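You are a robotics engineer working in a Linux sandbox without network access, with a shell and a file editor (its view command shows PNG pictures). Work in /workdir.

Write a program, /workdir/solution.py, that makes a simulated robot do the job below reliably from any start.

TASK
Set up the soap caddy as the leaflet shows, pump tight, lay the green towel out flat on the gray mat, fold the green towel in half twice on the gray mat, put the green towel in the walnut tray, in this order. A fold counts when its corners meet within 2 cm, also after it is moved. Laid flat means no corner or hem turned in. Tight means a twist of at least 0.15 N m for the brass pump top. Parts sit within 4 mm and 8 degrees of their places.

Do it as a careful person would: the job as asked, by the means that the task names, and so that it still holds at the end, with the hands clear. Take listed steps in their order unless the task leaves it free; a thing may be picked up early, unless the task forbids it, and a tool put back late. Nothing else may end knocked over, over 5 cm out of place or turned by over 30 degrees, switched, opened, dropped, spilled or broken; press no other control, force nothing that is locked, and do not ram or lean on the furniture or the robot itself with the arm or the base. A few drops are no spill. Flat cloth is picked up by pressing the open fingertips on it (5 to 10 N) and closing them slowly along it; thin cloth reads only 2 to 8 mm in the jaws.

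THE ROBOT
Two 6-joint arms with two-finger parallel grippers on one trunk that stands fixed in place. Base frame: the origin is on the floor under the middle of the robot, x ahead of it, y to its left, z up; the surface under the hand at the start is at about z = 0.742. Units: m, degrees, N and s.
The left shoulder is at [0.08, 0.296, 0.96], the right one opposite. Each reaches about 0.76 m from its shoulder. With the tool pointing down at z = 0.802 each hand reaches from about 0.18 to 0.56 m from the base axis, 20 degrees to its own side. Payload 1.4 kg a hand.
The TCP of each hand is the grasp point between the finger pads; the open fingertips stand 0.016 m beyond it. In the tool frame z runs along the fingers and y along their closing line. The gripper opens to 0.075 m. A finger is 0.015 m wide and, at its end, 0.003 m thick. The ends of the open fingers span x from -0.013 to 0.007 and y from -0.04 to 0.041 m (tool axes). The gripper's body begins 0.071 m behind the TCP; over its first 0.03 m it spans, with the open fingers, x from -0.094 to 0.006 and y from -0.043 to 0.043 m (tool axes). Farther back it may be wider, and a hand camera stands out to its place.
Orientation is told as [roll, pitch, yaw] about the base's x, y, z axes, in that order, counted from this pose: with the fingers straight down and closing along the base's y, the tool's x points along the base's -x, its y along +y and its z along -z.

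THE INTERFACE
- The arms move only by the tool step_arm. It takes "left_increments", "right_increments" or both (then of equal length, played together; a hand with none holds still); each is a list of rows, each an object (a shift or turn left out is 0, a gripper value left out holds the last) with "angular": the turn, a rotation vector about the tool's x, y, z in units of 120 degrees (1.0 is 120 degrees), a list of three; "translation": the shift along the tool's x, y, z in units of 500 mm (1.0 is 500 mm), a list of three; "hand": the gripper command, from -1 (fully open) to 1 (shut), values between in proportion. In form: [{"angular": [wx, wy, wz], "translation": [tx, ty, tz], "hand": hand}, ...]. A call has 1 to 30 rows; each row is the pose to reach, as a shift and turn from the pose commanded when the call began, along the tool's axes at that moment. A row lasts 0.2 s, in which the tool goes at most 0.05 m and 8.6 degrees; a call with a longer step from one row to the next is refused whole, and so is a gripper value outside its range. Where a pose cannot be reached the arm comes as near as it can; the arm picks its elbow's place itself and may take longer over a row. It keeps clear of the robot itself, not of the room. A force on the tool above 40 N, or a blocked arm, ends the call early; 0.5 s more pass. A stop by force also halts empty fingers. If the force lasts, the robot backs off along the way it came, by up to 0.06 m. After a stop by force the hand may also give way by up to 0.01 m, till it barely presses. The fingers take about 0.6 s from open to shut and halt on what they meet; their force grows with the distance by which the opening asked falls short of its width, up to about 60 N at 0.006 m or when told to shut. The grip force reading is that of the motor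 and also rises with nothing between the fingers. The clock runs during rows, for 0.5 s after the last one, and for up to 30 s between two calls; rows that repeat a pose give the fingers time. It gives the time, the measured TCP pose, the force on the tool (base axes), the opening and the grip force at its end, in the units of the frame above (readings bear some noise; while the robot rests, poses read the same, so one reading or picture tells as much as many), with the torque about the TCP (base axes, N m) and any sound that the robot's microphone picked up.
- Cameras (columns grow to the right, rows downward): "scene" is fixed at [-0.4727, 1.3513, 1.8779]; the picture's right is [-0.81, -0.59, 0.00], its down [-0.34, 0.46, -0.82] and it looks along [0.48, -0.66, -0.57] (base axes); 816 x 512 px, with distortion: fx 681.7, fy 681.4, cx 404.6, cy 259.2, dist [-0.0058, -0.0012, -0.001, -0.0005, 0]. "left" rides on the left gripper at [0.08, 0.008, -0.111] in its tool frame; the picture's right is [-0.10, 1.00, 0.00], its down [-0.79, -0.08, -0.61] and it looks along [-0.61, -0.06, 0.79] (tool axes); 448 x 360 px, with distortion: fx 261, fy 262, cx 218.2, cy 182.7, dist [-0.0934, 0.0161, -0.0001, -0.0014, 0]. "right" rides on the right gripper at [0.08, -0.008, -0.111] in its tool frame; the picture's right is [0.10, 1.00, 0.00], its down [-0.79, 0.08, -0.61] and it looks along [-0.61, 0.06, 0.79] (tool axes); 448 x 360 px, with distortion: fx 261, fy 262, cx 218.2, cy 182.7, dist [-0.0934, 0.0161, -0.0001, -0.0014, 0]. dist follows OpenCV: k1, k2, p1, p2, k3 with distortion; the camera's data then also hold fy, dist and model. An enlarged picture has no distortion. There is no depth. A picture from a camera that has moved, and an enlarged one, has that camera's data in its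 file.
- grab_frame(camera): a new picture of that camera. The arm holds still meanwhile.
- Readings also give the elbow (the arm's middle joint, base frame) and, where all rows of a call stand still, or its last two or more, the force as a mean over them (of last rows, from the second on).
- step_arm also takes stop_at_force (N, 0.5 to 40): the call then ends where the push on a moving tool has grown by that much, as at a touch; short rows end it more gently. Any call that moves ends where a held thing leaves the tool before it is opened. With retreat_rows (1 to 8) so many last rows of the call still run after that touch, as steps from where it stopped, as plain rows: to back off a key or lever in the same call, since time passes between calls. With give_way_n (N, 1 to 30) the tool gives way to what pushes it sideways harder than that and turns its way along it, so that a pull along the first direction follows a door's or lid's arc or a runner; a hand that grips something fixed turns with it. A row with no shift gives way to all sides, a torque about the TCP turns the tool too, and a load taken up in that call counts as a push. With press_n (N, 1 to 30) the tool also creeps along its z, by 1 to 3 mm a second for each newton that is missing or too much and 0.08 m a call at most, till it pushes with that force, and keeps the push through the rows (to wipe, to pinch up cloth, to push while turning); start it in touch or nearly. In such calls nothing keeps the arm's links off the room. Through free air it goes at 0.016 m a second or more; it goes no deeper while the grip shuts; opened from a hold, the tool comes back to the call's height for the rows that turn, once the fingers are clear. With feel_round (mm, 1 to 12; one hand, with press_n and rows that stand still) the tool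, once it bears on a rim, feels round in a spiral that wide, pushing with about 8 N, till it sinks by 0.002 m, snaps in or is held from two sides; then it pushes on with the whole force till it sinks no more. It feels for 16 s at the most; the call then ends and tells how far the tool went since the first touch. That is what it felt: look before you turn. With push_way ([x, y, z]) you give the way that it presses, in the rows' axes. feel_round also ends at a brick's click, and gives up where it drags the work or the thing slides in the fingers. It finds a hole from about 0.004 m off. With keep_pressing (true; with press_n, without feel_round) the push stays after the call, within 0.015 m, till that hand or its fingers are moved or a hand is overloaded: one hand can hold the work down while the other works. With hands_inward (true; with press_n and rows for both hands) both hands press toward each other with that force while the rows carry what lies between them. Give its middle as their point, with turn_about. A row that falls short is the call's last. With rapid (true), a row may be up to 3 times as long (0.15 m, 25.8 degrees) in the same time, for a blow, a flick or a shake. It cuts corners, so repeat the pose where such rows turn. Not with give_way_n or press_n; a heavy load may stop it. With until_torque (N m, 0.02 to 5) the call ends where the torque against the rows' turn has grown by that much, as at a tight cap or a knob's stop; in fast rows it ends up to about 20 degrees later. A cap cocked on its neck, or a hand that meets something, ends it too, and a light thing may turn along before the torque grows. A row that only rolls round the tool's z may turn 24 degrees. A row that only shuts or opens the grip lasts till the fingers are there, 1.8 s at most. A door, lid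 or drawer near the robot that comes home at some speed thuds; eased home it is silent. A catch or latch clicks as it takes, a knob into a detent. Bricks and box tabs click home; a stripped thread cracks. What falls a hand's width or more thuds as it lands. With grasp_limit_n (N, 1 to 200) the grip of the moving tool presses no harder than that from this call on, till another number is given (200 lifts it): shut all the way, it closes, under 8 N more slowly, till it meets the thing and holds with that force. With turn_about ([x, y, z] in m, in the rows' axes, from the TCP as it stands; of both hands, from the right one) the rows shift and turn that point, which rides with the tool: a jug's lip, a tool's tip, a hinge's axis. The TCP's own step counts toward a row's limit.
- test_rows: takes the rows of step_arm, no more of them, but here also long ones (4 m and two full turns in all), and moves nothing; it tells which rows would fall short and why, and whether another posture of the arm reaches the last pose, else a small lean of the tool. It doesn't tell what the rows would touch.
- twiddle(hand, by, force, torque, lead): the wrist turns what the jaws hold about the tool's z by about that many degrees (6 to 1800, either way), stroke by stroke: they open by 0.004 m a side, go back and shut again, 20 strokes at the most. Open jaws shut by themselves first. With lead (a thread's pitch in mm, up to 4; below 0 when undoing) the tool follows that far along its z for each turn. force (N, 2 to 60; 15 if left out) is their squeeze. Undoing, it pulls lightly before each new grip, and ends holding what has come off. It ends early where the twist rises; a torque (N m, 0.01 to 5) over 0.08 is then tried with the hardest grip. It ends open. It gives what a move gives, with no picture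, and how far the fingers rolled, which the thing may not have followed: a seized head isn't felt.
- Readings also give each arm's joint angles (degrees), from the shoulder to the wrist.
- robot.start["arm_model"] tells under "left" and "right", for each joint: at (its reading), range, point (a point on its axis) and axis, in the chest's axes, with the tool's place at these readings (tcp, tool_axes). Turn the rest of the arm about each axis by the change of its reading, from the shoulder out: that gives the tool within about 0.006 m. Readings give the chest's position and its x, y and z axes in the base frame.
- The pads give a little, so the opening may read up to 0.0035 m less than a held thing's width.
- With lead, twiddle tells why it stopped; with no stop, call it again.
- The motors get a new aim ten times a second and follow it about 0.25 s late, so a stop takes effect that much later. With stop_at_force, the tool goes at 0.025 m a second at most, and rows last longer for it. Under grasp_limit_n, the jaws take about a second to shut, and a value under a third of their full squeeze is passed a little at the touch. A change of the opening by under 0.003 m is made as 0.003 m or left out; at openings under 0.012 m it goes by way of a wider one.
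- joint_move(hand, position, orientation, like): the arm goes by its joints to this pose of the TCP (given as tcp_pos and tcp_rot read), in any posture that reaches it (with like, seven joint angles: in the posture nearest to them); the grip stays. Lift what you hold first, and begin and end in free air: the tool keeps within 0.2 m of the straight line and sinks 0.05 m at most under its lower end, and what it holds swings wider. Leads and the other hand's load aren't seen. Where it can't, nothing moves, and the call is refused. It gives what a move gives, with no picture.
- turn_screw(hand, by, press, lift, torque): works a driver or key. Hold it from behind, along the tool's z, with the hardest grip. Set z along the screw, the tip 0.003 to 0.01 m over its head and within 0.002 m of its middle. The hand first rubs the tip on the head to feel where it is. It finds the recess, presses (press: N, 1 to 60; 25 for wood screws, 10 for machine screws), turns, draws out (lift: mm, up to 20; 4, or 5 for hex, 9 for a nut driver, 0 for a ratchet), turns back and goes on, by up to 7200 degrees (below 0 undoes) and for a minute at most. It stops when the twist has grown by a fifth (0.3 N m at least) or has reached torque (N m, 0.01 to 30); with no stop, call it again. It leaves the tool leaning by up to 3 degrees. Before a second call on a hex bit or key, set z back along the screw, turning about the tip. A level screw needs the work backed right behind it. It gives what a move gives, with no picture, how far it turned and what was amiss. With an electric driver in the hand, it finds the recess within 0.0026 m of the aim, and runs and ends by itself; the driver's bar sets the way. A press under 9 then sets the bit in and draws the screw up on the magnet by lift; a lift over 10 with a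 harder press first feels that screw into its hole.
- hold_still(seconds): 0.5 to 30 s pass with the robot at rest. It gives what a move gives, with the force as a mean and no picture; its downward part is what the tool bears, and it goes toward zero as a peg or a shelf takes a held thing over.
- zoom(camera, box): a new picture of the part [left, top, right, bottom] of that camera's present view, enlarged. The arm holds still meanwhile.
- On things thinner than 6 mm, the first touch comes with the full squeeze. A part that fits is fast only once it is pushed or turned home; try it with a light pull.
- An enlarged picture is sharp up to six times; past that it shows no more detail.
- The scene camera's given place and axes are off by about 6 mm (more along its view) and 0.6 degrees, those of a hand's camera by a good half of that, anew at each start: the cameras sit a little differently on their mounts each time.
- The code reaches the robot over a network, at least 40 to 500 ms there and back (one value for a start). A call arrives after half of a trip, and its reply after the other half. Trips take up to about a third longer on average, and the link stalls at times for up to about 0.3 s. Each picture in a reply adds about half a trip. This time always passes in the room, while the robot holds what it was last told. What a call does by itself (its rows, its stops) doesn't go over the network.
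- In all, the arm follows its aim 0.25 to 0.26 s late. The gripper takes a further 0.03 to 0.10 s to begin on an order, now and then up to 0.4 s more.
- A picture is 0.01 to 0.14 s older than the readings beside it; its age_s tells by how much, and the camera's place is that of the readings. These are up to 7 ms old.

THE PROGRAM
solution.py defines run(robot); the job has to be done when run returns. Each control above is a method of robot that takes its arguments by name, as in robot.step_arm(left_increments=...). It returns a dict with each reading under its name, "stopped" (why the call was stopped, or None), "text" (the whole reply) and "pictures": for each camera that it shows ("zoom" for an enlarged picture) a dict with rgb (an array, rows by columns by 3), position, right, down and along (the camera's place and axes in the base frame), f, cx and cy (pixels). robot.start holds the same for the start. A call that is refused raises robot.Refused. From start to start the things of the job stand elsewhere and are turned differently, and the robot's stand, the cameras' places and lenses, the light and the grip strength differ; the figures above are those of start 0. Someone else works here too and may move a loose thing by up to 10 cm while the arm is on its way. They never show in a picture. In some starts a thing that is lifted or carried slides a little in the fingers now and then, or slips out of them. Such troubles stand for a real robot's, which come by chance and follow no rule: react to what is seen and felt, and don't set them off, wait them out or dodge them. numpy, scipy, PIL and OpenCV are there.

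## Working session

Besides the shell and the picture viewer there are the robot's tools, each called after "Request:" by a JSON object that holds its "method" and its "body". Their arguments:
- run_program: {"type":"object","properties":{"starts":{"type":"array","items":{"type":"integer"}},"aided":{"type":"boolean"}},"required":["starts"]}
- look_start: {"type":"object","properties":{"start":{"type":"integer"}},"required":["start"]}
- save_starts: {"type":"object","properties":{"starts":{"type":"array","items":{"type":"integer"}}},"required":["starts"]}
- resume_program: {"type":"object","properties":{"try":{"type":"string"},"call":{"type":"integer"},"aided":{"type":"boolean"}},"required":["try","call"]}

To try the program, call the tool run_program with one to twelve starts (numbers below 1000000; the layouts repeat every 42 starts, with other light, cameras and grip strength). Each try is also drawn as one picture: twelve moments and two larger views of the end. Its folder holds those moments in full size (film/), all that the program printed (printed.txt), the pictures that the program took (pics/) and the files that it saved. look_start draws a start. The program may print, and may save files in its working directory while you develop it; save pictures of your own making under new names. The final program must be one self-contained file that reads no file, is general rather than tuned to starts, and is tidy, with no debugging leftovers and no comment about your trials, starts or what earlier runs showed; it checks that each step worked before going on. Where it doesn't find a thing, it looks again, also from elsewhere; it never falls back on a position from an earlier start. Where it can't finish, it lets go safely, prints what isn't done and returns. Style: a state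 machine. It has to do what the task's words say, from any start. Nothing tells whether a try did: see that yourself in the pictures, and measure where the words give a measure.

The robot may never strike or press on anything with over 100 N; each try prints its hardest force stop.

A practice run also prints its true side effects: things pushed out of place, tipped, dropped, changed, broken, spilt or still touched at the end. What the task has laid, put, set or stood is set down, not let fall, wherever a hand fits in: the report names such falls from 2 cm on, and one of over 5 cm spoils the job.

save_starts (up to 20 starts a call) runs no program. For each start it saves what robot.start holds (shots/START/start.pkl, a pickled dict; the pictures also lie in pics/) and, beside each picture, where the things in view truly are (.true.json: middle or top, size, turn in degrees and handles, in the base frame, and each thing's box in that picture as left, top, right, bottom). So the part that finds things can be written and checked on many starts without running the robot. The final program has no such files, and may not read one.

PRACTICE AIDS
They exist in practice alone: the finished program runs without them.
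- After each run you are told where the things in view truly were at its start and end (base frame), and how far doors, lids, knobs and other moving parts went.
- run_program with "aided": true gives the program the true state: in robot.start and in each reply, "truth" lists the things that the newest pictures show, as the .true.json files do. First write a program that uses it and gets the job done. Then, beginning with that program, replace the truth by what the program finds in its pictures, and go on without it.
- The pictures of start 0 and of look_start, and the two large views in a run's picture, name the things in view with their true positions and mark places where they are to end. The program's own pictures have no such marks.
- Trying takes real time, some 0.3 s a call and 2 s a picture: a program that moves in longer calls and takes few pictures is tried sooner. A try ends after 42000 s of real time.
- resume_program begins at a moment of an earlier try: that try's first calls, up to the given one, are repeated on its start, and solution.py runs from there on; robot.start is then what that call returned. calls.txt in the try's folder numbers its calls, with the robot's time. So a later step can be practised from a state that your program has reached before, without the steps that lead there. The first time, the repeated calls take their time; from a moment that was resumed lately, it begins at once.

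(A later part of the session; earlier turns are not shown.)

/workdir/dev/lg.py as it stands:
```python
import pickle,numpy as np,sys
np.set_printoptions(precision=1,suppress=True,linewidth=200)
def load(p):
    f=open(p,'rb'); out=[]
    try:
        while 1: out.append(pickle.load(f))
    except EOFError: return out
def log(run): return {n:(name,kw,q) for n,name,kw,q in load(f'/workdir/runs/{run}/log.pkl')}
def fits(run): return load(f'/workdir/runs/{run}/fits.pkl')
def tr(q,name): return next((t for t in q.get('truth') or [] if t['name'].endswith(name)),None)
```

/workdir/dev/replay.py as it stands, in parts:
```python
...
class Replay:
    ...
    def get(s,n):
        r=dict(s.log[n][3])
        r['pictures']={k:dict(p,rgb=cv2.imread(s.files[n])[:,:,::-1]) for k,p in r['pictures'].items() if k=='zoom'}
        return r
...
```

```bash
cd /workdir/dev && cat src/60_parts.py; cat x.py rec.py build.py
```

```text
# ---------------------------------------------------------------- handling the parts

PAD = np.array([-0.001, 0.0, 0.009])
TIGHT = 0.28
SPOUT = np.array([[0.018, 0, 0.04], [0.024, 0, 0.04], [0.03, 0, 0.04], [0.032, 0, 0.035]])
HOLDS = {'bottle': [(range(0, 360, 90), 0.050, (0.050, 0.062))],
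         'candle': [(range(0, 360, 30), 0.042, (0.030, 0.040))],
         'dish': [((90, 270), 0.056, (0.015, 0.017, 0.019))],
         'soap': [((90, 270), 0.040, (0.018, 0.020, 0.022)), ((0, 180), 0.060, (0.018, 0.020, 0.022))],
         'pump': [(range(0, 360, 12), 0.030, (0.010, 0.014))]}
SEATS = {'bottle': ('caddy', BOTTLE_POCKET, 0.014, 90), 'candle': ('caddy', CANDLE_POCKET, 0.008, 30),
         'dish': ('caddy', DISH_POCKET, 0.006, 180), 'soap': ('dish', 0.018 * UP, 0.010, 180),
         'pump': ('bottle', (BOTTLE_HEIGHT + TUBE_LENGTH) * UP, BOTTLE_HEIGHT + TUBE_LENGTH - THREAD_START, 15)}


def spout_room(grips, widths):
    """How far the pump's spout stays from the fingers, for tool poses in the pump's frame."""
    x, y, z = np.moveaxis(apply(inverse(grips), SPOUT), -1, 0)
    inside = np.asarray(widths)[..., None] / 2 + 0.001 - np.abs(y)
    return np.max([x - 0.006, z - FINGERTIP, (z - x - 0.024) * 0.7, inside], 0).min(-1) - 0.003


def shortfall(value, least, plenty):
    """A cost that is nothing at plenty, rises to 4 toward the least, and is endless below it."""
    return np.where(value < least, np.inf, 4 * np.clip((plenty - value) / (plenty - least), 0, 1) ** 2)


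class Grips:
    """The ways to hold a part: tool poses in its own frame, widths between the jaws, and costs.

    The pump's collar can also be taken by its two ends, which serves to fetch it from a tight place.
    """

    def __init__(self, thing):
        kinds = []
        for yaws, width, heights in HOLDS[thing.name]:
            offsets = (0, -0.012, 0.012) if thing.name == 'dish' else (0,)
            yaw, tilt, height, offset = grid(np.array(yaws) * DEG, np.arange(-150, 151, 6) * DEG, heights, offsets)
            poses = hand_pose(np.stack([0 * offset, offset, height], -1), yaw, tilt) @ shift(-PAD)
            costs = (height - heights[0]) / np.ptp(heights) + 30 * np.abs(offset) + (width > 0.058)
            kinds.append((poses, np.full(len(poses), width), costs))
        if thing.name == 'pump':
            ends = np.array([hand_pose(0.01 * UP, np.arange(0, 360, 10) * DEG, 0, way * np.pi / 2) for way in (-1, 1)])
            kinds.append((np.vstack(ends) @ shift([0, 0, -FINGERTIP - 0.005]), np.full(72, 0.02), np.full(72, 2.0)))
        self.poses, self.widths, self.costs = (np.concatenate(column) for column in zip(*kinds))
        if thing.name == 'pump':
            self.costs += shortfall(spout_room(self.poses, self.widths), 0.001, 0.008)


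class Seat:
    """Where a part belongs in another thing: the poses that count, how deep it goes in, and how deep past a rim."""

    def __init__(self, things, name):
        base, mouth, self.depth, period = SEATS[name]
        self.part, self.base = things[name], things[base]
        self.rim = self.depth - TUBE_LENGTH * (name == 'pump')
        self.own_poses = shift(mouth - self.depth * UP) @ turn('z', np.arange(0, 360, period) * DEG)

    def poses(self):
        return self.base.pose @ self.own_poses

    def is_entered(self):
        """Whether the part is the pump and has its tube in the bottle."""
        offset = self.part.pose[:3, 3] - self.poses()[0, :3, 3]
        return self.rim < self.depth and norm(offset) < 0.015

    def assume_filled(self, number):
        self.part.base, self.part.pose_on_base = self.base, self.own_poses[number]
        self.part.pose = self.poses()[number]

    def is_filled(self):
        """Whether the part, as last seen, sits in its seat. If so it goes with its base from now on."""
        part = self.part
        offset, vector = min((between(pose, part.pose) for pose in self.poses()), key=lambda both: norm(both[1]))
        if part.name == 'pump':
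            offset[2] -= np.clip(offset[2], THREAD_END - THREAD_START, 0)
        if part.name in ('pump', 'candle'):
            vector[2] = 0
        filled = norm(offset) < 0.003 and norm(vector) < 4 * DEG
        if part.base: print(' filled', filled, offset * 1e3, vector / DEG)  # DEV
        part.base, part.pose_on_base = self.base if filled else None, inverse(self.base.pose) @ part.pose
        return filled


class Fitter:
    """Takes up the parts with the left hand and puts them in their seats."""

    def __init__(self, body, scout):
        self.body, self.scout, self.arm, self.things = body, scout, body.left, body.things

    def effort(self, thing, pose, grips):
        """For each grip, the cost of holding the thing so at this pose, and of coming down to it."""
        arm, costs = self.arm, np.full(len(grips.costs), np.inf)
        tools = pose @ grips.poses
        some = np.nonzero(np.isfinite(grips.costs) & (tools[:, 2, 2] < -0.15) & (np.abs(tools[:, 2, 1]) < 0.4))[0]
        joints = np.stack([arm.solve(raised(tools[some], height)) for height in (0, 0.025, 0.06)], 1)
        reach = shortfall(leeway(joints).min(1), 2 * DEG, 10 * DEG) / 2
        obstacles = self.body.obstacles(arm, thing)
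        for width in np.unique(grips.widths):
            these = np.isfinite(reach) & (grips.widths[some] == width)
            room = arm.room(joints[these], obstacles, finger_points(width + 0.008)).min(1)
            slant = np.arccos(-tools[some[these], 2, 2].clip(-1, 1))
            costs[some[these]] = (reach[these] + shortfall(room, 0.0005, 0.008) + 0.6 * slant ** 2
                                  + 0.6 * joints[these, 0, 4] ** 2 + 0.1 * joints[these, 0, 5] ** 2)
        return costs

    def stopovers(self, thing):
        """Poses on the mat in which a part can be put down, to be taken up with another grip."""
        attitude = turn('x', np.pi / 2 * (thing.pose[2, 2] < -0.5))
        if thing.name == 'pump':
            attitude = max((lying for lying, _ in attitudes(thing, True)), key=lambda a: a[2] @ thing.pose[2])
        spots = apply(self.things['mat'].pose, [(0, y, 0.03) for y in (0.07, -0.06)])
        spots[:, 0] += np.clip(0.36 - spots[:, 0], -0.08, 0.08)
        spot = spots[gap(spots[:, None], 0.0, self.body.solids(thing), 0.08).argmax()]
        return shift(spot * [1, 1, 0]) @ turn('z', np.arange(0, 360, 15) * DEG) @ thing.resting(attitude, MAT_TOP)

    def plan_stopover(self, thing, grips, setting):
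        """The cost, the grip's number and the pose of the best stopover, given each grip's cost at the end."""
        taking, plans = grips.costs + self.effort(thing, thing.pose, grips), []
        for pose in self.stopovers(thing):
            there = self.effort(thing, pose, grips)
            plans.append(((taking + there).min() + (grips.costs + there + setting).min(), (taking + there).argmin(), pose))
        return min(plans, key=lambda plan: plan[0])

    def plan(self, seat):
        """The grip, its width, the number of the seat's pose to use, and the pose of a stopover if one is needed."""
        thing, grips = seat.part, Grips(seat.part)
        taking = grips.costs + self.effort(thing, thing.pose, grips)
        setting = np.array([self.effort(thing, pose, grips) + seat.is_entered() * 9 * norm(between(pose, thing.pose)[1])
                            for pose in seat.poses()])
        number, grip = np.unravel_index((taking + setting).argmin(), setting.shape)
        cost, stopover = taking[grip] + setting[number, grip], None
        if not cost < taking.min() + setting.min() + 5:
            detour = self.plan_stopover(thing, grips, setting.min(0))
            if detour[0] + 1 < cost:
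                cost, grip, stopover = detour
        if not np.isfinite(cost):
            raise Setback(f'no way to take the {thing.name}')
        print('plan', thing.name, round(cost, 1), round(taking[grip], 1), stopover is None)  # DEV
        return grips.poses[grip], grips.widths[grip], number, stopover

    def take(self, thing, grip, width, lift=0.03):
        body, arm = self.body, self.arm
        descent = arm.solve(raised(thing.pose @ grip, np.array([0.004, 0.025])))
        rooms = {extra: arm.room(descent, body.obstacles(arm, thing), finger_points(width + extra)).min()
                 for extra in np.arange(0.008, min(0.031 if width > 0.025 else 0.011, OPEN - width), 0.002)}
        arm.opening = width + max(rooms, key=lambda extra: min(extra / 2, rooms[extra]) + extra / 100)
        body.travel(arm, raised(thing.pose @ grip, 0.06))
        for height in (0.035, 0.0):
            if not self.scout.confirm([body.picture(arm, thing.centre(), 0.16)], thing):
                raise Setback(f'the {thing.name} has moved')
            goal = raised(thing.pose @ grip, height)
            if not body.glide(arm, goal, pace=0.01):
                raise Setback(f'the hand met something over the {thing.name}')
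            body.settle(arm, goal, 0.001, 2)
        body.set_jaws([arm], 0.0, 45 if thing.name == 'pump' else 25)
        print(' grip', arm.width, end='')  # DEV
        if not -0.005 < arm.width - width < 0.003:
            raise Setback(f'the jaws missed the {thing.name}')
        arm.held, arm.grasp = thing, inverse(grip)
        arm.grasp[[0, 2], 3] += apply(inverse(arm.pose()), goal[:3, 3])[[0, 2]]
        body.rise(arm, lift)
        self.check_hold()

    def take_bearings(self, anchor):
        """Corrects where the hand is taken to be, by an anchor and the things that stand around it."""
        arm, view = self.arm, self.body.picture(self.arm)
        poses = {thing: thing.pose for thing in self.scout.scenery
                 if thing.pose is not None and thing not in (anchor, arm.held) and thing.name != 'leaflet'}
        loose = dict.fromkeys(poses, firmness([0.001, 0.001, 0.0001, 0.001, 0.001, 0.01]))
        if anchor.base:
            loose[anchor.base] = firmness([0.0002, 0.0002, 0.0001, 0.001, 0.001, 0.002])
        Fit([view], loose, [anchor], self.scout.scenery).run((6, 3, 2))
        for thing, pose in poses.items():
            thing.pose = pose
        arm.slack = view.slack
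        arm.carry_along()
        print(' B', round(evidence([view], anchor, anchor.pose, self.body.solids(anchor))[0], 2), round(norm(arm.slack) * 1e3), end='')  # DEV

    def check_hold(self):
        """Looks how the part sits in the jaws, in which it may have slid."""
        arm, thing = self.arm, self.arm.held
        if arm.width < 0.012:
            self.body.lose(arm)
        view, solids = self.body.picture(arm, thing.centre(), 0.13), self.body.solids(thing)
        spread = inverse(firmness([0.0004, 0.0002, 0.0004, 0.003, 0.01, 0.003], view.tool[:3, :3]))
        if thing.name == 'pump':
            spread[3:, 3:] += np.outer(thing.pose[:3, 2], thing.pose[:3, 2]) * 0.05 ** 2
            self.scout.find_spout([view], 16)
        pose, score = self.scout.refit([view], thing, thing.pose, inverse(spread), (7, 4, 2))
        if score < 0.5:
            pad = view.tool @ shift(PAD)
            poses = pad @ turn('y', np.arange(-40, 41, 4) * DEG) @ inverse(pad) @ thing.pose
            slid = best_pose([view], thing, poses, solids, 0.024, 0.0015, view.tool[:3, (0, 2)].T)[0]
            slid, better = self.scout.refit([view], thing, slid, inverse(spread) / 10, (7, 4, 2))
            if better > score + 0.15:
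                print(' SLID', round(score, 2), end='')  # DEV
                pose, score = slid, better
        print(' H', round(score, 2), np.concatenate(between(arm.grasp, inverse(view.tool) @ pose))[[0, 2, 4]] * 1e3, end='')  # DEV
        arm.grasp = inverse(view.tool) @ pose
        arm.carry_along()

    def bring(self, pose, settle=True):
        """Moves the held part straight to a pose."""
        tool = pose @ inverse(self.arm.grasp)
        if not self.body.glide(self.arm, tool, pace=0.01 if settle else 0.004):
            raise Setback(f'the {self.arm.held.name} met something')
        if settle:
            self.body.settle(self.arm, tool)

    def insert(self, seat, goal):
        """Lowers the held part into its seat; where it stands on the rim, lifts it and tries a little aside."""
        arm, part = self.arm, seat.part
        if not seat.is_entered():
            self.body.travel(arm, raised(goal, seat.depth + 0.02) @ inverse(arm.grasp), pace=0.03)
            self.take_bearings(seat.base)
            self.check_hold()
            self.bring(raised(goal, seat.depth + 0.005))
        heights = []
        for count in range(12):
            aside = shift(heading(2.4 * count) * 0.0005 * count ** 0.5) @ goal
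            self.bring(raised(aside, seat.rim + 0.004))
            self.take_bearings(seat.base)
            self.check_hold()
            self.bring(raised(aside, seat.rim + 0.003))
            self.bring(raised(aside, -0.003), settle=False)
            heights.append(part.pose[2, 3] - goal[2, 3])
            print(' down', between(goal, part.pose)[0] * 1e3)  # DEV
            if heights[-1] < 0.4 * seat.rim - 0.001 or heights[-1] < np.median(heights) - 0.5 * seat.rim:
                break

    def put_down(self, pose):
        arm, thing = self.arm, self.arm.held
        self.body.travel(arm, raised(pose, 0.025) @ inverse(arm.grasp), pace=0.03)
        self.check_hold()
        self.bring(raised(pose, -0.002), settle=False)
        self.let_go()
        thing.pose = pose

    def let_go(self):
        """Opens the jaws and lifts them; round an upright pump they open wide enough to pass its spout."""
        body, arm = self.body, self.arm
        wide = arm.held.name == 'pump' and arm.held.pose[2, 2] > 0.9
        arm.held = None
        body.set_jaws([arm], OPEN if wide else min(OPEN, arm.width + 0.01))
        body.rise(arm)

    def set_aside(self):
        """Puts down on the mat what the hand still holds."""
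        arm, poses = self.arm, self.stopovers(self.arm.held)
        grip = SimpleNamespace(poses=inverse(arm.grasp)[None], widths=np.array([arm.width]), costs=np.zeros(1))
        self.put_down(poses[np.argmin([self.effort(arm.held, pose, grip) for pose in poses])])

    def clear_the_way(self):
        """Fetches the pump to the mat first where the seated bottle would bar the way to it."""
        bottle, pump = self.things['bottle'], self.things['pump']
        if pump.pose is None or norm(pump.centre() - ARM_BASE['left']) > 0.6:
            self.scout.inspect(self.arm, pump)
            grips, costs = Grips(pump), []
            for bottle.pose in (Seat(self.things, 'bottle').poses()[0], bottle.pose):
                costs.append((grips.costs + self.effort(pump, pump.pose, grips)).min())
            if costs[0] > costs[1] + 2:
                _, grip, stopover = self.plan_stopover(pump, grips, 0.0)
                self.take(pump, grips.poses[grip], grips.widths[grip])
                self.put_down(stopover)

    def place(self, name):
        """Puts a part in its seat, by way of a stopover if need be, until it is seen to sit there."""
        seat = Seat(self.things, name)
        for _ in range(5):
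            self.scout.inspect(self.arm, seat.part)
            if seat.is_filled():
                return
            grip, width, number, stopover = self.plan(seat)
            self.take(seat.part, grip, width, 0.001 if seat.is_entered() else 0.03)
            if stopover is None:
                self.insert(seat, seat.poses()[number])
                self.let_go()
                seat.assume_filled(number)
            else:
                self.put_down(stopover)
        raise Setback(f'the {name} does not sit in its place')

    def plan_stroke(self):
        """Tool poses for the longest clockwise turn of the pump's collar, following the thread down."""
        arm, pump = self.arm, self.things['pump']
        axis = pump.pose[:3, 3]
        yaws, best = arm.outward(axis) + np.arange(126, -127, -3) * DEG, []
        for tilt in np.arange(8, 29, 4) * DEG:
            poses = hand_pose(axis + 0.012 * UP, yaws, tilt) @ shift(-PAD)
            joints = np.array([arm.solve(poses), arm.solve(raised(poses, 0.048))])
            room = arm.room(joints, self.body.obstacles(arm, pump, pump.base), finger_points(0.05))
            free = (leeway(joints[0]) > DEG) & (leeway(joints[1], JOINT_RESERVE) > DEG) & (room > 0.008).all(0)
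            for first in np.nonzero(spout_room(inverse(pump.pose) @ poses, 0.03) > 0.004)[0]:
                length = np.append(free[first:first + 66], False).argmin()
                if length > len(best) + 2:
                    best = poses[first:first + length]
        if len(best) < 10:
            raise Setback('no way to turn the pump')
        return raised(best, -np.arange(len(best)) * THREAD_PITCH * 3 / 360)

    def twist(self, stroke, **options):
        """Turns the gripped pump along a stroke, bearing on it lightly; tells whether the torque stopped it."""
        arm, pump = self.arm, self.things['pump']
        before = bearing(arm.pose()[:3, 1])
        self.body.follow({arm: raised(stroke, -0.0015)}, until_torque=TIGHT, **options)
        angle = (before - bearing(arm.pose()[:3, 1]) + 0.5) % (2 * np.pi) - 0.5
        pump.pose = nudged(pump.pose, -angle / (2 * np.pi) * THREAD_PITCH * UP, -angle * UP)
        pump.pose_on_base = inverse(pump.base.pose) @ pump.pose
        print(' twist', round(angle / DEG), end=' ')  # DEV
        return 'torque' in (self.body.reply['stopped'] or '')

    def stroke(self, squeeze):
        """Grips the pump from above and turns it; tells whether it stood fast, also on a second slow try."""
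        body, arm, pump = self.body, self.arm, self.things['pump']
        arm.opening = 0.046
        body.travel(arm, raised(self.plan_stroke()[0], 0.048))
        if not self.scout.confirm([body.picture(arm, pump.centre(), 0.14)], pump):
            raise Setback('the pump is not on the bottle')
        stroke = self.plan_stroke()
        body.travel(arm, raised(stroke[0], 0.048), margin=0.005)
        body.glide(arm, stroke[0], pace=0.012)
        body.settle(arm, stroke[0], 0.001)
        body.set_jaws([arm], 0.0, squeeze)
        fast = self.twist(stroke, twist=6 * DEG)
        if fast:
            axis = pump.pose[:3, 3]
            further = shift(axis) @ turn('z', -np.arange(2, 21, 2) * DEG) @ shift(-axis) @ arm.pose()
            fast = leeway(arm.solve(further)).min() > 0 and self.twist(further, twist=2 * DEG)
        body.set_jaws([arm], OPEN)
        body.rise(arm)
        return fast

    def tighten(self):
        """Screws the pump down until it resists with the tight torque; tells whether it then sits low and straight."""
        pump, seat = self.things['pump'], Seat(self.things, 'pump')
        for count in range(14):
            fast = self.stroke(30 if count < 9 else 42)
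            if fast or count % 7 == 6:
                self.scout.inspect(self.arm, pump)
                if not seat.is_filled():
                    return False
                print('height', pump.pose_on_base[2, 3])  # DEV
                if fast and pump.pose_on_base[2, 3] < THREAD_END + 0.003:
                    return True
        raise Setback('the pump is not tight')


def own(rec): return np.array(true_of(rec,'towel')['own_corners'])
def tell(rec,tag=''):
    g=true_of(rec,'towel')
    if g: print('!!',rec.n,tag,str((own(rec)*1e3).astype(int).tolist()).replace(', ',','),g.get('lies_open'),g.get('top_z'))
def scene(rec,at,w=.5,tag=''):
    p=pickle.load(open('/workdir/shots/%d/start.pkl'%(int(os.getcwd().split('start')[-1])%42),'rb'))['pictures']['scene']
    l=apply(inverse(stated_camera(p)),np.array(at,float)); u=np.array([p['cx'],p['cy']])+p['f']*l[:2]/l[2]; h=p['f']*w/l[2]/2
    rec.zoom(camera='scene',box=[int(v) for v in (u[0]-1.24*h,u[1]-h,u[0]+1.24*h,u[1]+h)])
_pinit=Patch.__init__
def _logged_patch(s,views,*a,**k):
    _pinit(s,views,*a,**k)
    if not os.getcwd().startswith('/workdir/runs'): return
    W=[v.shows(s.chart.points)*1. for v in views]
    im=sum(sample(v.rgb,v.project(s.chart.points))*w[...,None] for v,w in zip(views,W))/np.maximum(sum(W),1)[...,None]
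    im=np.clip(im[:,:,::-1]*1.3,0,255).astype(np.uint8).copy()
    for P,c in ((s.outline,(255,255,0)),(s.unsure,(0,0,255))):
        u=np.round(s.chart.cells(P)).astype(int)[::3]; im[u[:,1],u[:,0]]=c
    im=im.transpose(1,0,2)[::-1,::-1][100:300,70:330].copy(); cv2.putText(im,str(views[-1].n),(2,12),0,.45,(0,255,255),1)
    cv2.imwrite('patch_%04d.png'%views[-1].n,im)
Patch.__init__=_logged_patch
LOOKS=8
def note(s,tag,level=0):
    rec=s.body.robot; g=true_of(rec,'towel'); t=''
    if g:
        c=own(rec); t=str(((c-s.centre())*1e3).astype(int).tolist()).replace(' ','')+' %.2f'%g['lies_open']
        if tag.startswith('look f1'): t=str(((c[[0,1]]-c[[3,2]])*np.sign(c[0,2]-c[3,2])*1e3)[np.argsort(-c[:2,1]),:2].round().astype(int).tolist())
        if tag.startswith(('look f2','tray')):
            u=unit((c.mean(0)-g['centre'])*[1,1,0]); sg=np.sign(u[1]); u=heading(bearing(u)+sg*35*DEG); d=(c[np.argsort(c[:,2])]-c.mean(0))*1e3
            t='out %s far %s spread %.0f'%((d@u).round(),(d@np.cross(u,UP)*sg).round(),cdist(d[:,:2],d[:,:2]).max())
        if tag.startswith('look f0'): print(t); t='%.2f'%g['lies_open']
    print('!!' if level>1 else '--',rec.n,tag,t)
    if level==1: scene(rec,s.centre()+.08*UP,.5)

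# ======================================================= development only
import pickle, time, traceback, sys, os
np.set_printoptions(precision=1, suppress=True, linewidth=200)
class Rec:
    """Logs every call; pictures are in pics/ by call number."""
    def __init__(s, robot, first=0):
        s.robot, s.start, s.n, s.truth, s.clock = robot, robot.start, first, {}, 0
        s.f = open('log.pkl', 'wb') if type(robot).__name__ != 'Replay' else None
        s.keep('start', {}, robot.start)
    def keep(s, name, kw, r):
        for t in r.get('truth') or []: s.truth[t['name']] = t
        s.clock = r.get('clock', s.clock)
        if s.f:
            q = dict(r); q['pictures'] = {k: {a: b for a, b in p.items() if a != 'rgb'} for k, p in (r.get('pictures') or {}).items()}
            pickle.dump((s.n, name, kw, q), s.f); s.f.flush()
    def __getattr__(s, name):
        if name.startswith('__'): raise AttributeError(name)
        if name == 'Refused': return s.robot.Refused
        def call(**kw):
            s.n += 1
            r = getattr(s.robot, name)(**kw)
            s.keep(name, kw, r)
            if name != 'zoom':
                x = [l for l in r['text'].split('\n') if not l.startswith(('left_', 'right_', 'chest', 'clock')) and ' joints allow' not in l]
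                if x: print(f'   [{s.n}]', ' | '.join(x)[:230])
            return r
        return call
def true_of(rec, name):
    return next((t for n, t in rec.truth.items() if n.endswith({'pump': 'top'}.get(name, name))), None)
def show_things(body, names=None):
    for t in body.things.values():
        g = true_of(body.robot, t.name)
        if names and t.name not in names: continue
        if t.pose is None: print(t.name, None, end='; ')
        elif g: print(t.name, (t.centre() - g.get('centre', g.get('top'))) * 1e3, round(wrap(bearing(t.pose[:3, 0]) / DEG - g['yaw'], 90), 1), end='; ')
    print()
_picture = Body.picture
def _logged_picture(s, arm, *a, **k):
    v = _picture(s, arm, *a, **k); v.n = s.robot.n
    if not s.robot.f: s.robot.robot.views[v.n] = v
    return v
Body.picture = _logged_picture
def plain(o):
    if type(o).__name__ in ('Solid',): return ('Solid', o.pose, o.half * 2, o.is_round)
    return o
def checkpoint(body, label, **extra):
    d = dict(things={n: t.pose for n, t in body.things.items()}, wood=body.wood, unseen={k: plain(v) for k, v in body.unseen.items()}, extra=extra, n=body.robot.n,
             arms={a.side: dict(play=a.play, wind=a.wind, slack=a.slack, opening=a.opening, joints=a.joints, width=a.width, grasp=a.grasp, held=a.held and a.held.name, values=a.rig.values, mount=a.rig.stated_mount) for a in (body.left, body.right)})
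    if body.robot.f: pickle.dump(d, open(f'cp_{body.robot.n}.pkl', 'wb'))
    print(f'== {label} call {body.robot.n} t={body.robot.clock:.0f} cpu={time.process_time():.0f}')
def restore(body, d):
    for n, p in d['things'].items(): body.things[n].pose = p
    body.wood = d['wood']; body.unseen = {k: Solid(*v[1:]) for k, v in d['unseen'].items()}
    for a in (body.left, body.right):
        e = d['arms'][a.side]
        for k in ('play', 'wind', 'slack', 'opening', 'joints', 'width', 'grasp'): setattr(a, k, e[k])
        a.held = e['held'] and body.things[e['held']]; a.rig.values = e['values']; a.rig.stated_mount = e['mount']
    return d['extra']
class Tee:
    def __init__(s): s.f, s.out, s.buf = open('out.txt', 'w'), sys.stdout, ''
    def write(s, t):
        s.f.write(t); s.f.flush(); s.buf += t
        *lines, s.buf = s.buf.split('\n')
        for l in lines:
            for key in ('EXC', 'Setback', 'Not done', 'lost', 'SLID', '!!', 'filled False'):
                if key in l: s.out.write(l[l.index(key):][:(400 if key in ('EXC', '!!') else 90)] + '\n'); break
    def flush(s): pass
def run(robot):
    rec = Rec(robot); sys.stdout = tee = Tee()
    try: main(rec)
    except Exception as e:
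        tb = traceback.extract_tb(e.__traceback__)
        print('EXC', repr(e)[:300], [(f.name, f.lineno) for f in tb[2:]])
    print(); sys.stdout = tee.out
def resumed(rec, path, n=None):
    d = pickle.load(open('/workdir/runs/' + path, 'rb')); rec.n = n or d['n']
    now = rec.start
    rec.start = pickle.load(open('/workdir/shots/0/start.pkl', 'rb'))
    b = Body(rec); b.extra = restore(b, d)
    if n:
        for a in (b.left, b.right): a.note(now)
    return b
_fitrun = Fit.run
def _logged_fit(s, *a):
    _fitrun(s, *a)
    if len(s.views) <= 2 and s.things and os.getcwd().startswith('/workdir/runs'):
        with open('fits.pkl', 'ab') as f:
            for v in s.views:
                P = [v.outline(t, t.pose)[0] for t in s.things]
                pickle.dump((getattr(v, 'n', 0), [v.project(p[v.shows(p, others(s.scenery, t))]) for p, t in zip(P, s.things)], v.tool, v.camera, v.opening, {t.name: t.pose for t in s.scenery}), f)
Fit.run = _logged_fit
import glob,sys
# build.py [dev_tail.py] : concatenates the modules (and the recorder with a dev entry point)
s=''.join(open(f).read() for f in sorted(glob.glob('/workdir/dev/src/*.py')))
open('/workdir/dev/sol.py','w').write(s)
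if len(sys.argv)>1 and sys.argv[1]!='lib':
    if sys.argv[1]=='final': s=''.join(l for l in s.splitlines(True) if not l.rstrip().endswith('# DEV'))
    else: s+=open('/workdir/dev/rec.py').read()+open(sys.argv[1]).read()
    open('/workdir/solution.py','w').write(s.rstrip()+'\n')
```

```bash
cd /workdir/dev && cat pv.py pl.py stops.py tc.py dry.py; ls ../runs | tail -12; ls ../runs/051_start5 | head -30
```

```text
# pv.py cols scale run:a-b[:kinds] ... : patches (p: of lookouts, d: all), scene zooms (s), hand pictures (h)
from replay import *
ims=[]
for a in sys.argv[3:]:
    run,rg,*k=a.split(':'); k=k[0] if k else 'ps'; r=Replay(run); I=[]
    ok=lambda n:any(int(x.split('-')[0])<=n<=int(x.split('-')[-1]) for x in rg.split(','))
    for n,f in r.files.items():
        if ok(n) and ('s' if r.log[n][2]['camera']=='scene' else 'h') in k:
            im=cv2.imread(f); im=cv2.resize(im,(round(im.shape[1]*300/im.shape[0]),300),interpolation=cv2.INTER_AREA); c=max(0,(im.shape[1]-390)//2); im=im[:,c:c+390].copy(); cv2.putText(im,str(n),(3,22),0,.8,(0,0,255),2); I.append((n,im))
    P={int(f[-8:-4]):f for f in glob.glob(r.dir+'/patch_*.png')}
    high=lambda n:r.log[n][3]['pictures']['zoom']['position'][2]>1.0
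    I+=[(n,cv2.resize(cv2.imread(f),(390,300),interpolation=cv2.INTER_CUBIC)) for n,f in P.items() if ok(n) and ('d' in k or 'p' in k and high(n) and not(n+4 in P and high(n+4)))]
    ims+=[i for n,i in sorted(I,key=lambda e:e[0])]
sheet(ims,min(len(ims),int(sys.argv[1])),scale=float(sys.argv[2]))
from replay import *
def cps(r): return sorted(int(f.split('_')[-1][:-4]) for f in glob.glob(r.dir+'/cp_*.pkl'))
class R0: start=pickle.load(open('/workdir/shots/0/start.pkl','rb'))
def views_at(r,ns):
    c=max(k for k in cps(r) if k<=max(ns)); b=Body(R0); restore(b,pickle.load(open(r.dir+'/cp_%d.pkl'%c,'rb'))); V=[]
    for n in ns:
        q=r.log[max(k for k in r.log if k<=n and r.log[k][1]!='zoom')][3]
        for a in (b.left,b.right): a.note(q); a.slack=a.slack*0
        a=getattr(b,r.log[n][2]['camera']); v=View(r.get(n)['pictures']['zoom'],a,b.wood.get(a.side)); v.blank(b.other(a).obstacle()); v.n=n; V.append(v)
    return b,V
def look_at(run,n,layers=1):
    r=Replay(run); c=max(k for k in cps(r) if k<n); b,V=views_at(r,[k for k in r.files if c<k<=n]); p=Hands(b).patch(V,b.things['mat'].pose[:3,3],layers); p.b=b
    p.true=np.array(next(t for k in range(n,0,-1) for t in r.log[k][3].get('truth') or [] if 'towel' in t['name'])['own_corners']); return p
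# stops.py runs... : calls that were stopped or fell short
from lg import *
import re
for run in sys.argv[1:]:
  for n,(name,kw,r) in log(run).items():
    if name=='step_arm' and (r['stopped'] and 'torque' not in r['stopped'] or 'out of reach' in r['text']):
        t=' '.join(l for l in r['text'].split('\n') if not l.startswith(('left_','right_','chest','clock','stops so')) and 'joints allow' not in l)
        t=re.sub(r'; the commanded pose is now the measured one|, approached as far as the arm can','',t)
        print(run,n,t[:130],*[s[0]+str([round(v*1e3) for v in r[s+'_tcp_pos']]+[round(v) for v in r[s+'_joint angles']]).replace(' ','') for s in ('left','right') if s+'_increments' in kw or 'other arm' in t])
# tc.py run a-b : tool places and true towel corners per call
from lg import *
lo,hi=map(int,sys.argv[2].split('-')); mm=lambda v:str((np.array(v)*1e3).round().astype(int).tolist()).replace(' ','')
for n,(name,kw,r) in log(sys.argv[1]).items():
    t=tr(r,'towel')
    if lo<=n<=hi and name!='zoom':
        print(n,r.get('clock'),*[s[0]+mm(r[s+'_tcp_pos'])+'w%.1f'%(r[s+'_grip_width']*1e3) for s in ('left','right') if s+'_increments' in kw],t and mm(t['own_corners']),t and t['top_z'],(r['stopped'] or '')[:40])
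exec(open('o5.py').read())
import io,contextlib
note=lambda *a:None
def poly_patch(P):
    P=np.array(P)
    def votes(s,views,colour,solids=()):
        m=np.zeros(s.points.shape[:2],np.uint8); cv2.fillPoly(m,[np.round(s.cells(P)).astype(np.int32)],1); return m*1.,np.ones(m.shape)
    Chart.votes=votes; return Patch([],P.mean(0),[])
def rect(c,l,w): return [c+[sx*w/2,sy*l/2,0] for sx,sy in ((1,1),(1,-1),(-1,-1),(-1,1))]
def drive(s,paths,**k):
    for a,p in paths.items(): a.joints=np.array(p[-1]); a.width=max(a.opening,.004)
    return True
Body.drive=drive
def send(s,**k):
    for a in (s.left,s.right):
        if a.side+'_increments' in k: a.width=.004
    return True
Body.send=send; Body.picture=lambda s,a,*k:None; Hands.drift=lambda *a:np.zeros(3)
def make(mx,my):
    b=world('049_start0'); T=b.things; d=np.array([mx,my,0])-T['mat'].pose[:3,3]*[1,1,0]
    for t in T.values(): t.pose=shift(d)@t.pose
    T['leaflet'].pose=shift([mx+.2,my+.18,TABLE])
    b.unseen['right']=b.unseen['right'].placed(shift(d))
    for n in ('bottle','pump','candle','dish','soap'): Seat(T,n).assume_filled(0)
    l=Laundry(b,Scout(b)); l.hands.stand_by(b.left); l.hands.stand_by(b.right); return b,l
def seen(P): p=poly_patch(P); Hands.patch=lambda *a:p; return p
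def shake(l,arm):
    c=l.centre(); l.hands.stand_by(l.body.other(arm)); l.hands.pinch({arm:l.hands.poise(arm,c+[0,.1*arm.way,0],[0],.05)}); l.take_heap=lambda p:(arm,.4)
    y=(.19 if arm.way>0 else -.24)-.405*arm.way; l.shake_out(seen([c+[-.04,y,0],c+[.05,y+.15*arm.way,0],c+[-.13,y+.15*arm.way,0]]))
def lay(l,way,ang):
    c=l.centre(); A=[c+[.125*way,.175,0],c+[.125*way,-.175,0]]
    if ang: A=[c+[-.1,.215,0],c+[.1,-.07,0]] if ang>0 else [c+[.1,.07,0],c+[-.1,-.215,0]]
    l.lay_out([(p,unit(c-.05*AHEAD*abs(ang)-p)) for p in A],way)
def heap(l):
    c=l.centre(); l.trail(*l.take_heap(seen(rect(c+[.2,-.37,0],.2,.14))))
def stow(l): c=l.centre(); l.stow(seen(rect(np.array([SX(c),c[1]+(-.085 if c[1]>.02 else .085),.742]),.18,.13)))
SX=lambda c:c[0]+.05-np.clip(c[0]+.05-.42,0,.11)
steps=dict(heap=heap,shakeL=lambda l:shake(l,l.body.left),shakeR=lambda l:shake(l,l.body.right),layP=lambda l:lay(l,1,1),layM=lambda l:lay(l,1,-1),layF=lambda l:lay(l,1,0),layN=lambda l:lay(l,-1,0),
 fold1=lambda l:l.fold_lengthwise([poly_patch(rect(l.centre(),.355,.255)),seen(rect(l.centre()+(SX(l.centre())-l.centre()[0]-.065)*AHEAD,.355,.255))][0]),fold2=lambda l:l.fold_across(seen(rect(np.array([SX(l.centre()),l.centre()[1],.742]),.355,.128))),stow=stow)
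for m in [(.355,.155),(.355,-.045),(.405,-.095),(.455,.155),(.455,-.045),(.505,.005),(.455,.055)]:
    for n,f in steps.items():
        if len(sys.argv)>1 and n not in sys.argv: continue
        b,l=make(*m); o=io.StringIO()
        try:
            with contextlib.redirect_stdout(o):
                seen(rect(l.centre(),.3,.2)); l.look(); f(l); l.look()
            if len(sys.argv)>1: print(m,n,o.getvalue().replace('\n',' ').replace('course ','').replace('. ',' ').replace('  ',' '))
        except Setback as e: print(m,n,e,[(t.name,t.lineno) for t in traceback.extract_tb(e.__traceback__)[2:]])
047_start0
048_start0
049_start0
049_start5
050_start0
050_start5
051_start18
051_start19
051_start22
051_start30
051_start37
051_start5
calls.txt
cp_109.pkl
cp_113.pkl
cp_139.pkl
cp_147.pkl
cp_173.pkl
cp_177.pkl
cp_193.pkl
cp_201.pkl
cp_217.pkl
cp_221.pkl
cp_234.pkl
cp_237.pkl
cp_35.pkl
cp_62.pkl
cp_85.pkl
film
film.png
log.pkl
out.txt
patch_0066.png
patch_0081.png
patch_0085.png
patch_0096.png
patch_0100.png
patch_0104.png
patch_0113.png
patch_0116.png
patch_0123.png
patch_0125.png
```

```bash
cd /workdir/runs; for s in 5 18 19 22 30 37; do echo "#### $s"; grep -E "^(!!|==|Setback|Not done)|stretched|hang " 051_start$s/out.txt | sed -E 's/\[\[.*\]\]//' | sed -E 's/^.*(-- [0-9]+ (stretched|hang))/\1/' | grep -v "== look" | cut -c1-110; done
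```

```text
#### 5
== find the tray call 35 t=60 cpu=34
!! 85 look f0 a0.25 [223. 152.] mis 129 over 257 0.32
== shake the towel out call 85 t=173 cpu=49
!! 113 look f0 a0.22 [180. 154.] mis 134 over 22 0.22
== shake the towel out call 113 t=238 cpu=53
-- 133 stretched 0.414  0.29
!! 147 look f0 a0.51 [345. 252.] mis 101 over 19 0.54
== shake the towel out call 147 t=318 cpu=62
-- 167 stretched 0.421  0.23
!! 177 look f0 a0.52 [419. 195.] mis 85 over 10 0.54
== open the towel call 177 t=397 cpu=68
-- 188 hang 0.292  0.20
!! 201 look f0 a0.98 [358. 268.] mis 9 over 0 0.98
== fold the towel call 201 t=452 cpu=76
!! 221 look f1 a1.02 [360. 137.] mis 5 over -19 
== fold the towel call 221 t=509 cpu=83
Setback in "look at the towel": the left arm was stopped on its way
Setback in "look at the towel": the left arm was stopped on its way
Not done: look at the towel, shake the towel out, open the towel, lay the towel flat, fold the towel, put the 
#### 18
== find the tray call 35 t=46 cpu=35
!! 85 look f0 a0.26 [227. 149.] mis 126 over 269 0.32
== shake the towel out call 85 t=144 cpu=50
-- 103 stretched 0.267  0.23
-- 121 stretched 0.396  0.24
!! 131 look f0 a0.44 [371. 188.] mis 103 over -3 0.45
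== shake the towel out call 131 t=255 cpu=57
-- 150 stretched 0.366  0.23
-- 168 stretched 0.398  0.24
!! 178 look f0 a0.58 [394. 218.] mis 85 over -2 0.58
== open the towel call 178 t=350 cpu=64
-- 189 hang 0.312  0.24
!! 202 look f0 a0.39 [393. 154.] mis 92 over 17 0.41
== shake the towel out call 202 t=411 cpu=73
-- 221 stretched 0.304  0.23
-- 237 stretched 0.357  0.30
-- 254 stretched 0.375  0.29
!! 264 look f0 a0.63 [360. 231.] mis 81 over -1 0.64
== shake the towel out call 264 t=557 cpu=84
-- 284 stretched 0.385  0.38
!! 298 look f0 a0.44 [386. 180.] mis 87 over 19 0.45
== open the towel call 298 t=630 cpu=94
-- 310 hang 0.313  0.26
!! 323 look f0 a0.73 [362. 255.] mis 60 over -3 0.71
== lay the towel flat call 323 t=680 cpu=105
-- 334 hang 0.305  0.22
!! 347 look f0 a0.96 [359. 262.] mis 13 over -10 0.97
== lay the towel flat call 347 t=727 cpu=115
-- 358 hang 0.295  0.23
#### 19
== find the tray call 35 t=48 cpu=35
!! 85 look f0 a0.26 [232. 146.] mis 128 over 252 0.33
== shake the towel out call 85 t=148 cpu=49
-- 102 stretched 0.218  0.21
Setback in "shake the towel out": the right arm was stopped on its way
!! 114 look f0 a0.32 [270. 171.] mis 103 over -22 0.31
== shake the towel out call 114 t=219 cpu=54
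Setback in "shake the towel out": the right arm was stopped on its way
!! 119 look f0 a0.32 [272. 166.] mis 113 over -22 0.31
== shake the towel out call 119 t=228 cpu=56
Setback in "shake the towel out": the towel has moved
!! 128 look f0 a0.32 [273. 168.] mis 115 over -22 0.31
== shake the towel out call 128 t=245 cpu=59
Setback in "shake the towel out": the right arm was stopped on its way
!! 133 look f0 a0.31 [270. 168.] mis 107 over -22 0.31
== shake the towel out call 133 t=254 cpu=60
Setback in "shake the towel out": the right arm was stopped on its way
!! 138 look f0 a0.32 [271. 166.] mis 114 over -22 0.31
== shake the towel out call 138 t=263 cpu=62
Setback in "shake the towel out": the towel has moved
!! 147 look f0 a0.31 [271. 167.] mis 114 over -20 0.31
== shake the towel out call 147 t=280 cpu=64
Setback in "shake the towel out": the towel has moved
!! 156 look f0 a0.31 [272. 167.] mis 115 over -22 0.31
== shake the towel out call 156 t=296 cpu=67
-- 174 stretched 0.341  0.28
-- 190 stretched 0.333  0.21
Setback in "shake the towel out": the right arm was stopped on its way
Not done: look at the towel, shake the towel out, open the towel, lay the towel flat, fold the towel, put the 
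#### 22
== find the tray call 35 t=50 cpu=35
!! 85 look f0 a0.31 [273. 154.] mis 110 over 363 0.38
== shake the towel out call 85 t=157 cpu=50
-- 104 stretched 0.261  0.24
-- 120 stretched 0.422  0.39
!! 130 look f0 a0.38 [416. 166.] mis 100 over 9 0.41
== shake the towel out call 130 t=269 cpu=56
-- 148 stretched 0.315  0.29
-- 164 stretched 0.303  0.18
-- 181 stretched 0.294  0.21
-- 198 stretched 0.416  0.23
!! 208 look f0 a0.56 [436. 180.] mis 91 over 37 0.57
== open the towel call 208 t=466 cpu=70
-- 220 hang 0.303  0.20
!! 233 look f0 a0.94 [356. 269.] mis 22 over -16 0.94
== lay the towel flat call 233 t=518 cpu=79
-- 244 hang 0.291  0.22
!! 253 look f0 a0.87 [357. 248.] mis 27 over -14 0.85
== lay the towel flat call 253 t=567 cpu=84
-- 264 hang 0.315  0.21
!! 273 look f0 a0.98 [356. 271.] mis 12 over -4 0.96
== fold the towel call 273 t=612 cpu=88
!! 293 look f1 a1.03 [361. 138.] mis 7 over -20 
== fold the towel call 293 t=653 cpu=95
!! 310 look f2 a1.07 [185. 145.] mis 8 over -30 out [ 1.  0.  6. -7.] far [-2. -2.  3.  1.] spread 13
== put the towel in the tray call 310 t=688 cpu=100
!! 325 tray [177. 136.] mis 9 over -4 out [ 3.  2.  5. -9.] far [-2. -2.  1.  4.] spread 15
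#### 30
== find the tray call 35 t=60 cpu=34
!! 85 look f0 a0.30 [217. 205.] mis 124 over 273 0.41
== shake the towel out call 85 t=172 cpu=48
-- 103 stretched 0.192  0.28
Setback in "shake the towel out": the right arm was stopped on its way
!! 115 look f0 a0.38 [293. 180.] mis 102 over -18 0.39
== shake the towel out call 115 t=248 cpu=52
Setback in "shake the towel out": the right arm was stopped on its way
!! 120 look f0 a0.38 [291. 179.] mis 110 over -18 0.39
== shake the towel out call 120 t=258 cpu=54
-- 139 stretched 0.423  0.23
!! 153 look f0 a0.53 [419. 174.] mis 90 over 14 0.54
== open the towel call 153 t=344 cpu=65
-- 164 hang 0.298  0.19
!! 177 look f0 a0.93 [367. 257.] mis 21 over -7 0.92
== lay the towel flat call 177 t=403 cpu=75
-- 189 hang 0.300  0.24
!! 198 look f0 a0.92 [368. 259.] mis 24 over -10 0.91
== lay the towel flat call 198 t=452 cpu=80
-- 209 hang 0.296  0.27
!! 222 look f0 a0.97 [362. 262.] mis 12 over -8 0.98
== lay the towel flat call 222 t=506 cpu=87
-- 234 hang 0.301  0.22
!! 243 look f0 a0.94 [365. 259.] mis 17 over -12 0.94
== lay the towel flat call 243 t=551 cpu=92
-- 254 hang 0.295  0.26
Not done: look at the towel, shake the towel out, open the towel, lay the towel flat, fold the towel, put the 
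#### 37
== find the tray call 35 t=47 cpu=34
!! 85 look f0 a0.26 [230. 160.] mis 122 over 297 0.33
== shake the towel out call 85 t=148 cpu=49
Not done: look at the towel, shake the towel out, open the towel, lay the towel flat, fold the towel, put the 
```

```bash
cd /workdir/dev; export OMP_NUM_THREADS=1; cat lg.py o5.py | head -40; python - <<'E'
import json,glob,numpy as np
D=[]
for s in range(40):
    f=glob.glob(f'/workdir/shots/{s}/pics/*scene*.true.json') or glob.glob(f'/workdir/shots/{s}/*scene*.true.json')
    T=json.load(open(f[0])); T=T if isinstance(T,list) else T.get('things',T)
    g={t['name']:t for t in T}
    c=lambda k:np.array(next(v.get('centre',v.get('top')) for n,v in g.items() if n.endswith(k)))
    try: D.append(np.r_[(c('tray')-c('mat'))[:2],(c('towel')-c('mat'))[:2],next(v['yaw'] for n,v in g.items() if n.endswith('tray'))/1000])
    except StopIteration: print(s,list(g))
    if s==0: print([v for n,v in g.items() if 'towel' in n])
D=np.array(D); print(D.min(0),D.max(0))
E
python pv.py 4 1 051_start30:164-165,177,189-190,198,209-210,222,234-235,243
```

```text
import pickle,numpy as np,sys
np.set_printoptions(precision=1,suppress=True,linewidth=200)
def load(p):
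    f=open(p,'rb'); out=[]
    try:
        while 1: out.append(pickle.load(f))
    except EOFError: return out
def log(run): return {n:(name,kw,q) for n,name,kw,q in load(f'/workdir/runs/{run}/log.pkl')}
def fits(run): return load(f'/workdir/runs/{run}/fits.pkl')
def tr(q,name): return next((t for t in q.get('truth') or [] if t['name'].endswith(name)),None)
import sys,pickle,glob
exec(open('sol.py').read()+open('rec.py').read())
class R: start=pickle.load(open('/workdir/shots/0/start.pkl','rb'))
def world(run,cp=None):
    fs=sorted(glob.glob(f'/workdir/runs/{run}/cp_*.pkl'),key=lambda s:int(s.split('_')[-1][:-4]))
    b=Body(R); restore(b,pickle.load(open(fs[-1] if cp is None else f'/workdir/runs/{run}/cp_{cp}.pkl','rb'))); return b
[{'name': 'green towel', 'centre': [0.533, -0.331, 0.759], 'corners': [[0.599, -0.24, 0.743], [0.469, -0.242, 0.772], [0.478, -0.446, 0.755], [0.602, -0.425, 0.754]], 'top_z': 0.796, 'own_corners': [[0.515, -0.233, 0.743], [0.481, -0.344, 0.743], [0.479, -0.415, 0.763], [0.588, -0.232, 0.743]], 'lies_open': 0.34, 'box': [421, 194, 461, 231]}]
[-0.095 -0.393  0.125 -0.42  -0.107] [-0.03  -0.349  0.221 -0.311 -0.071]
```

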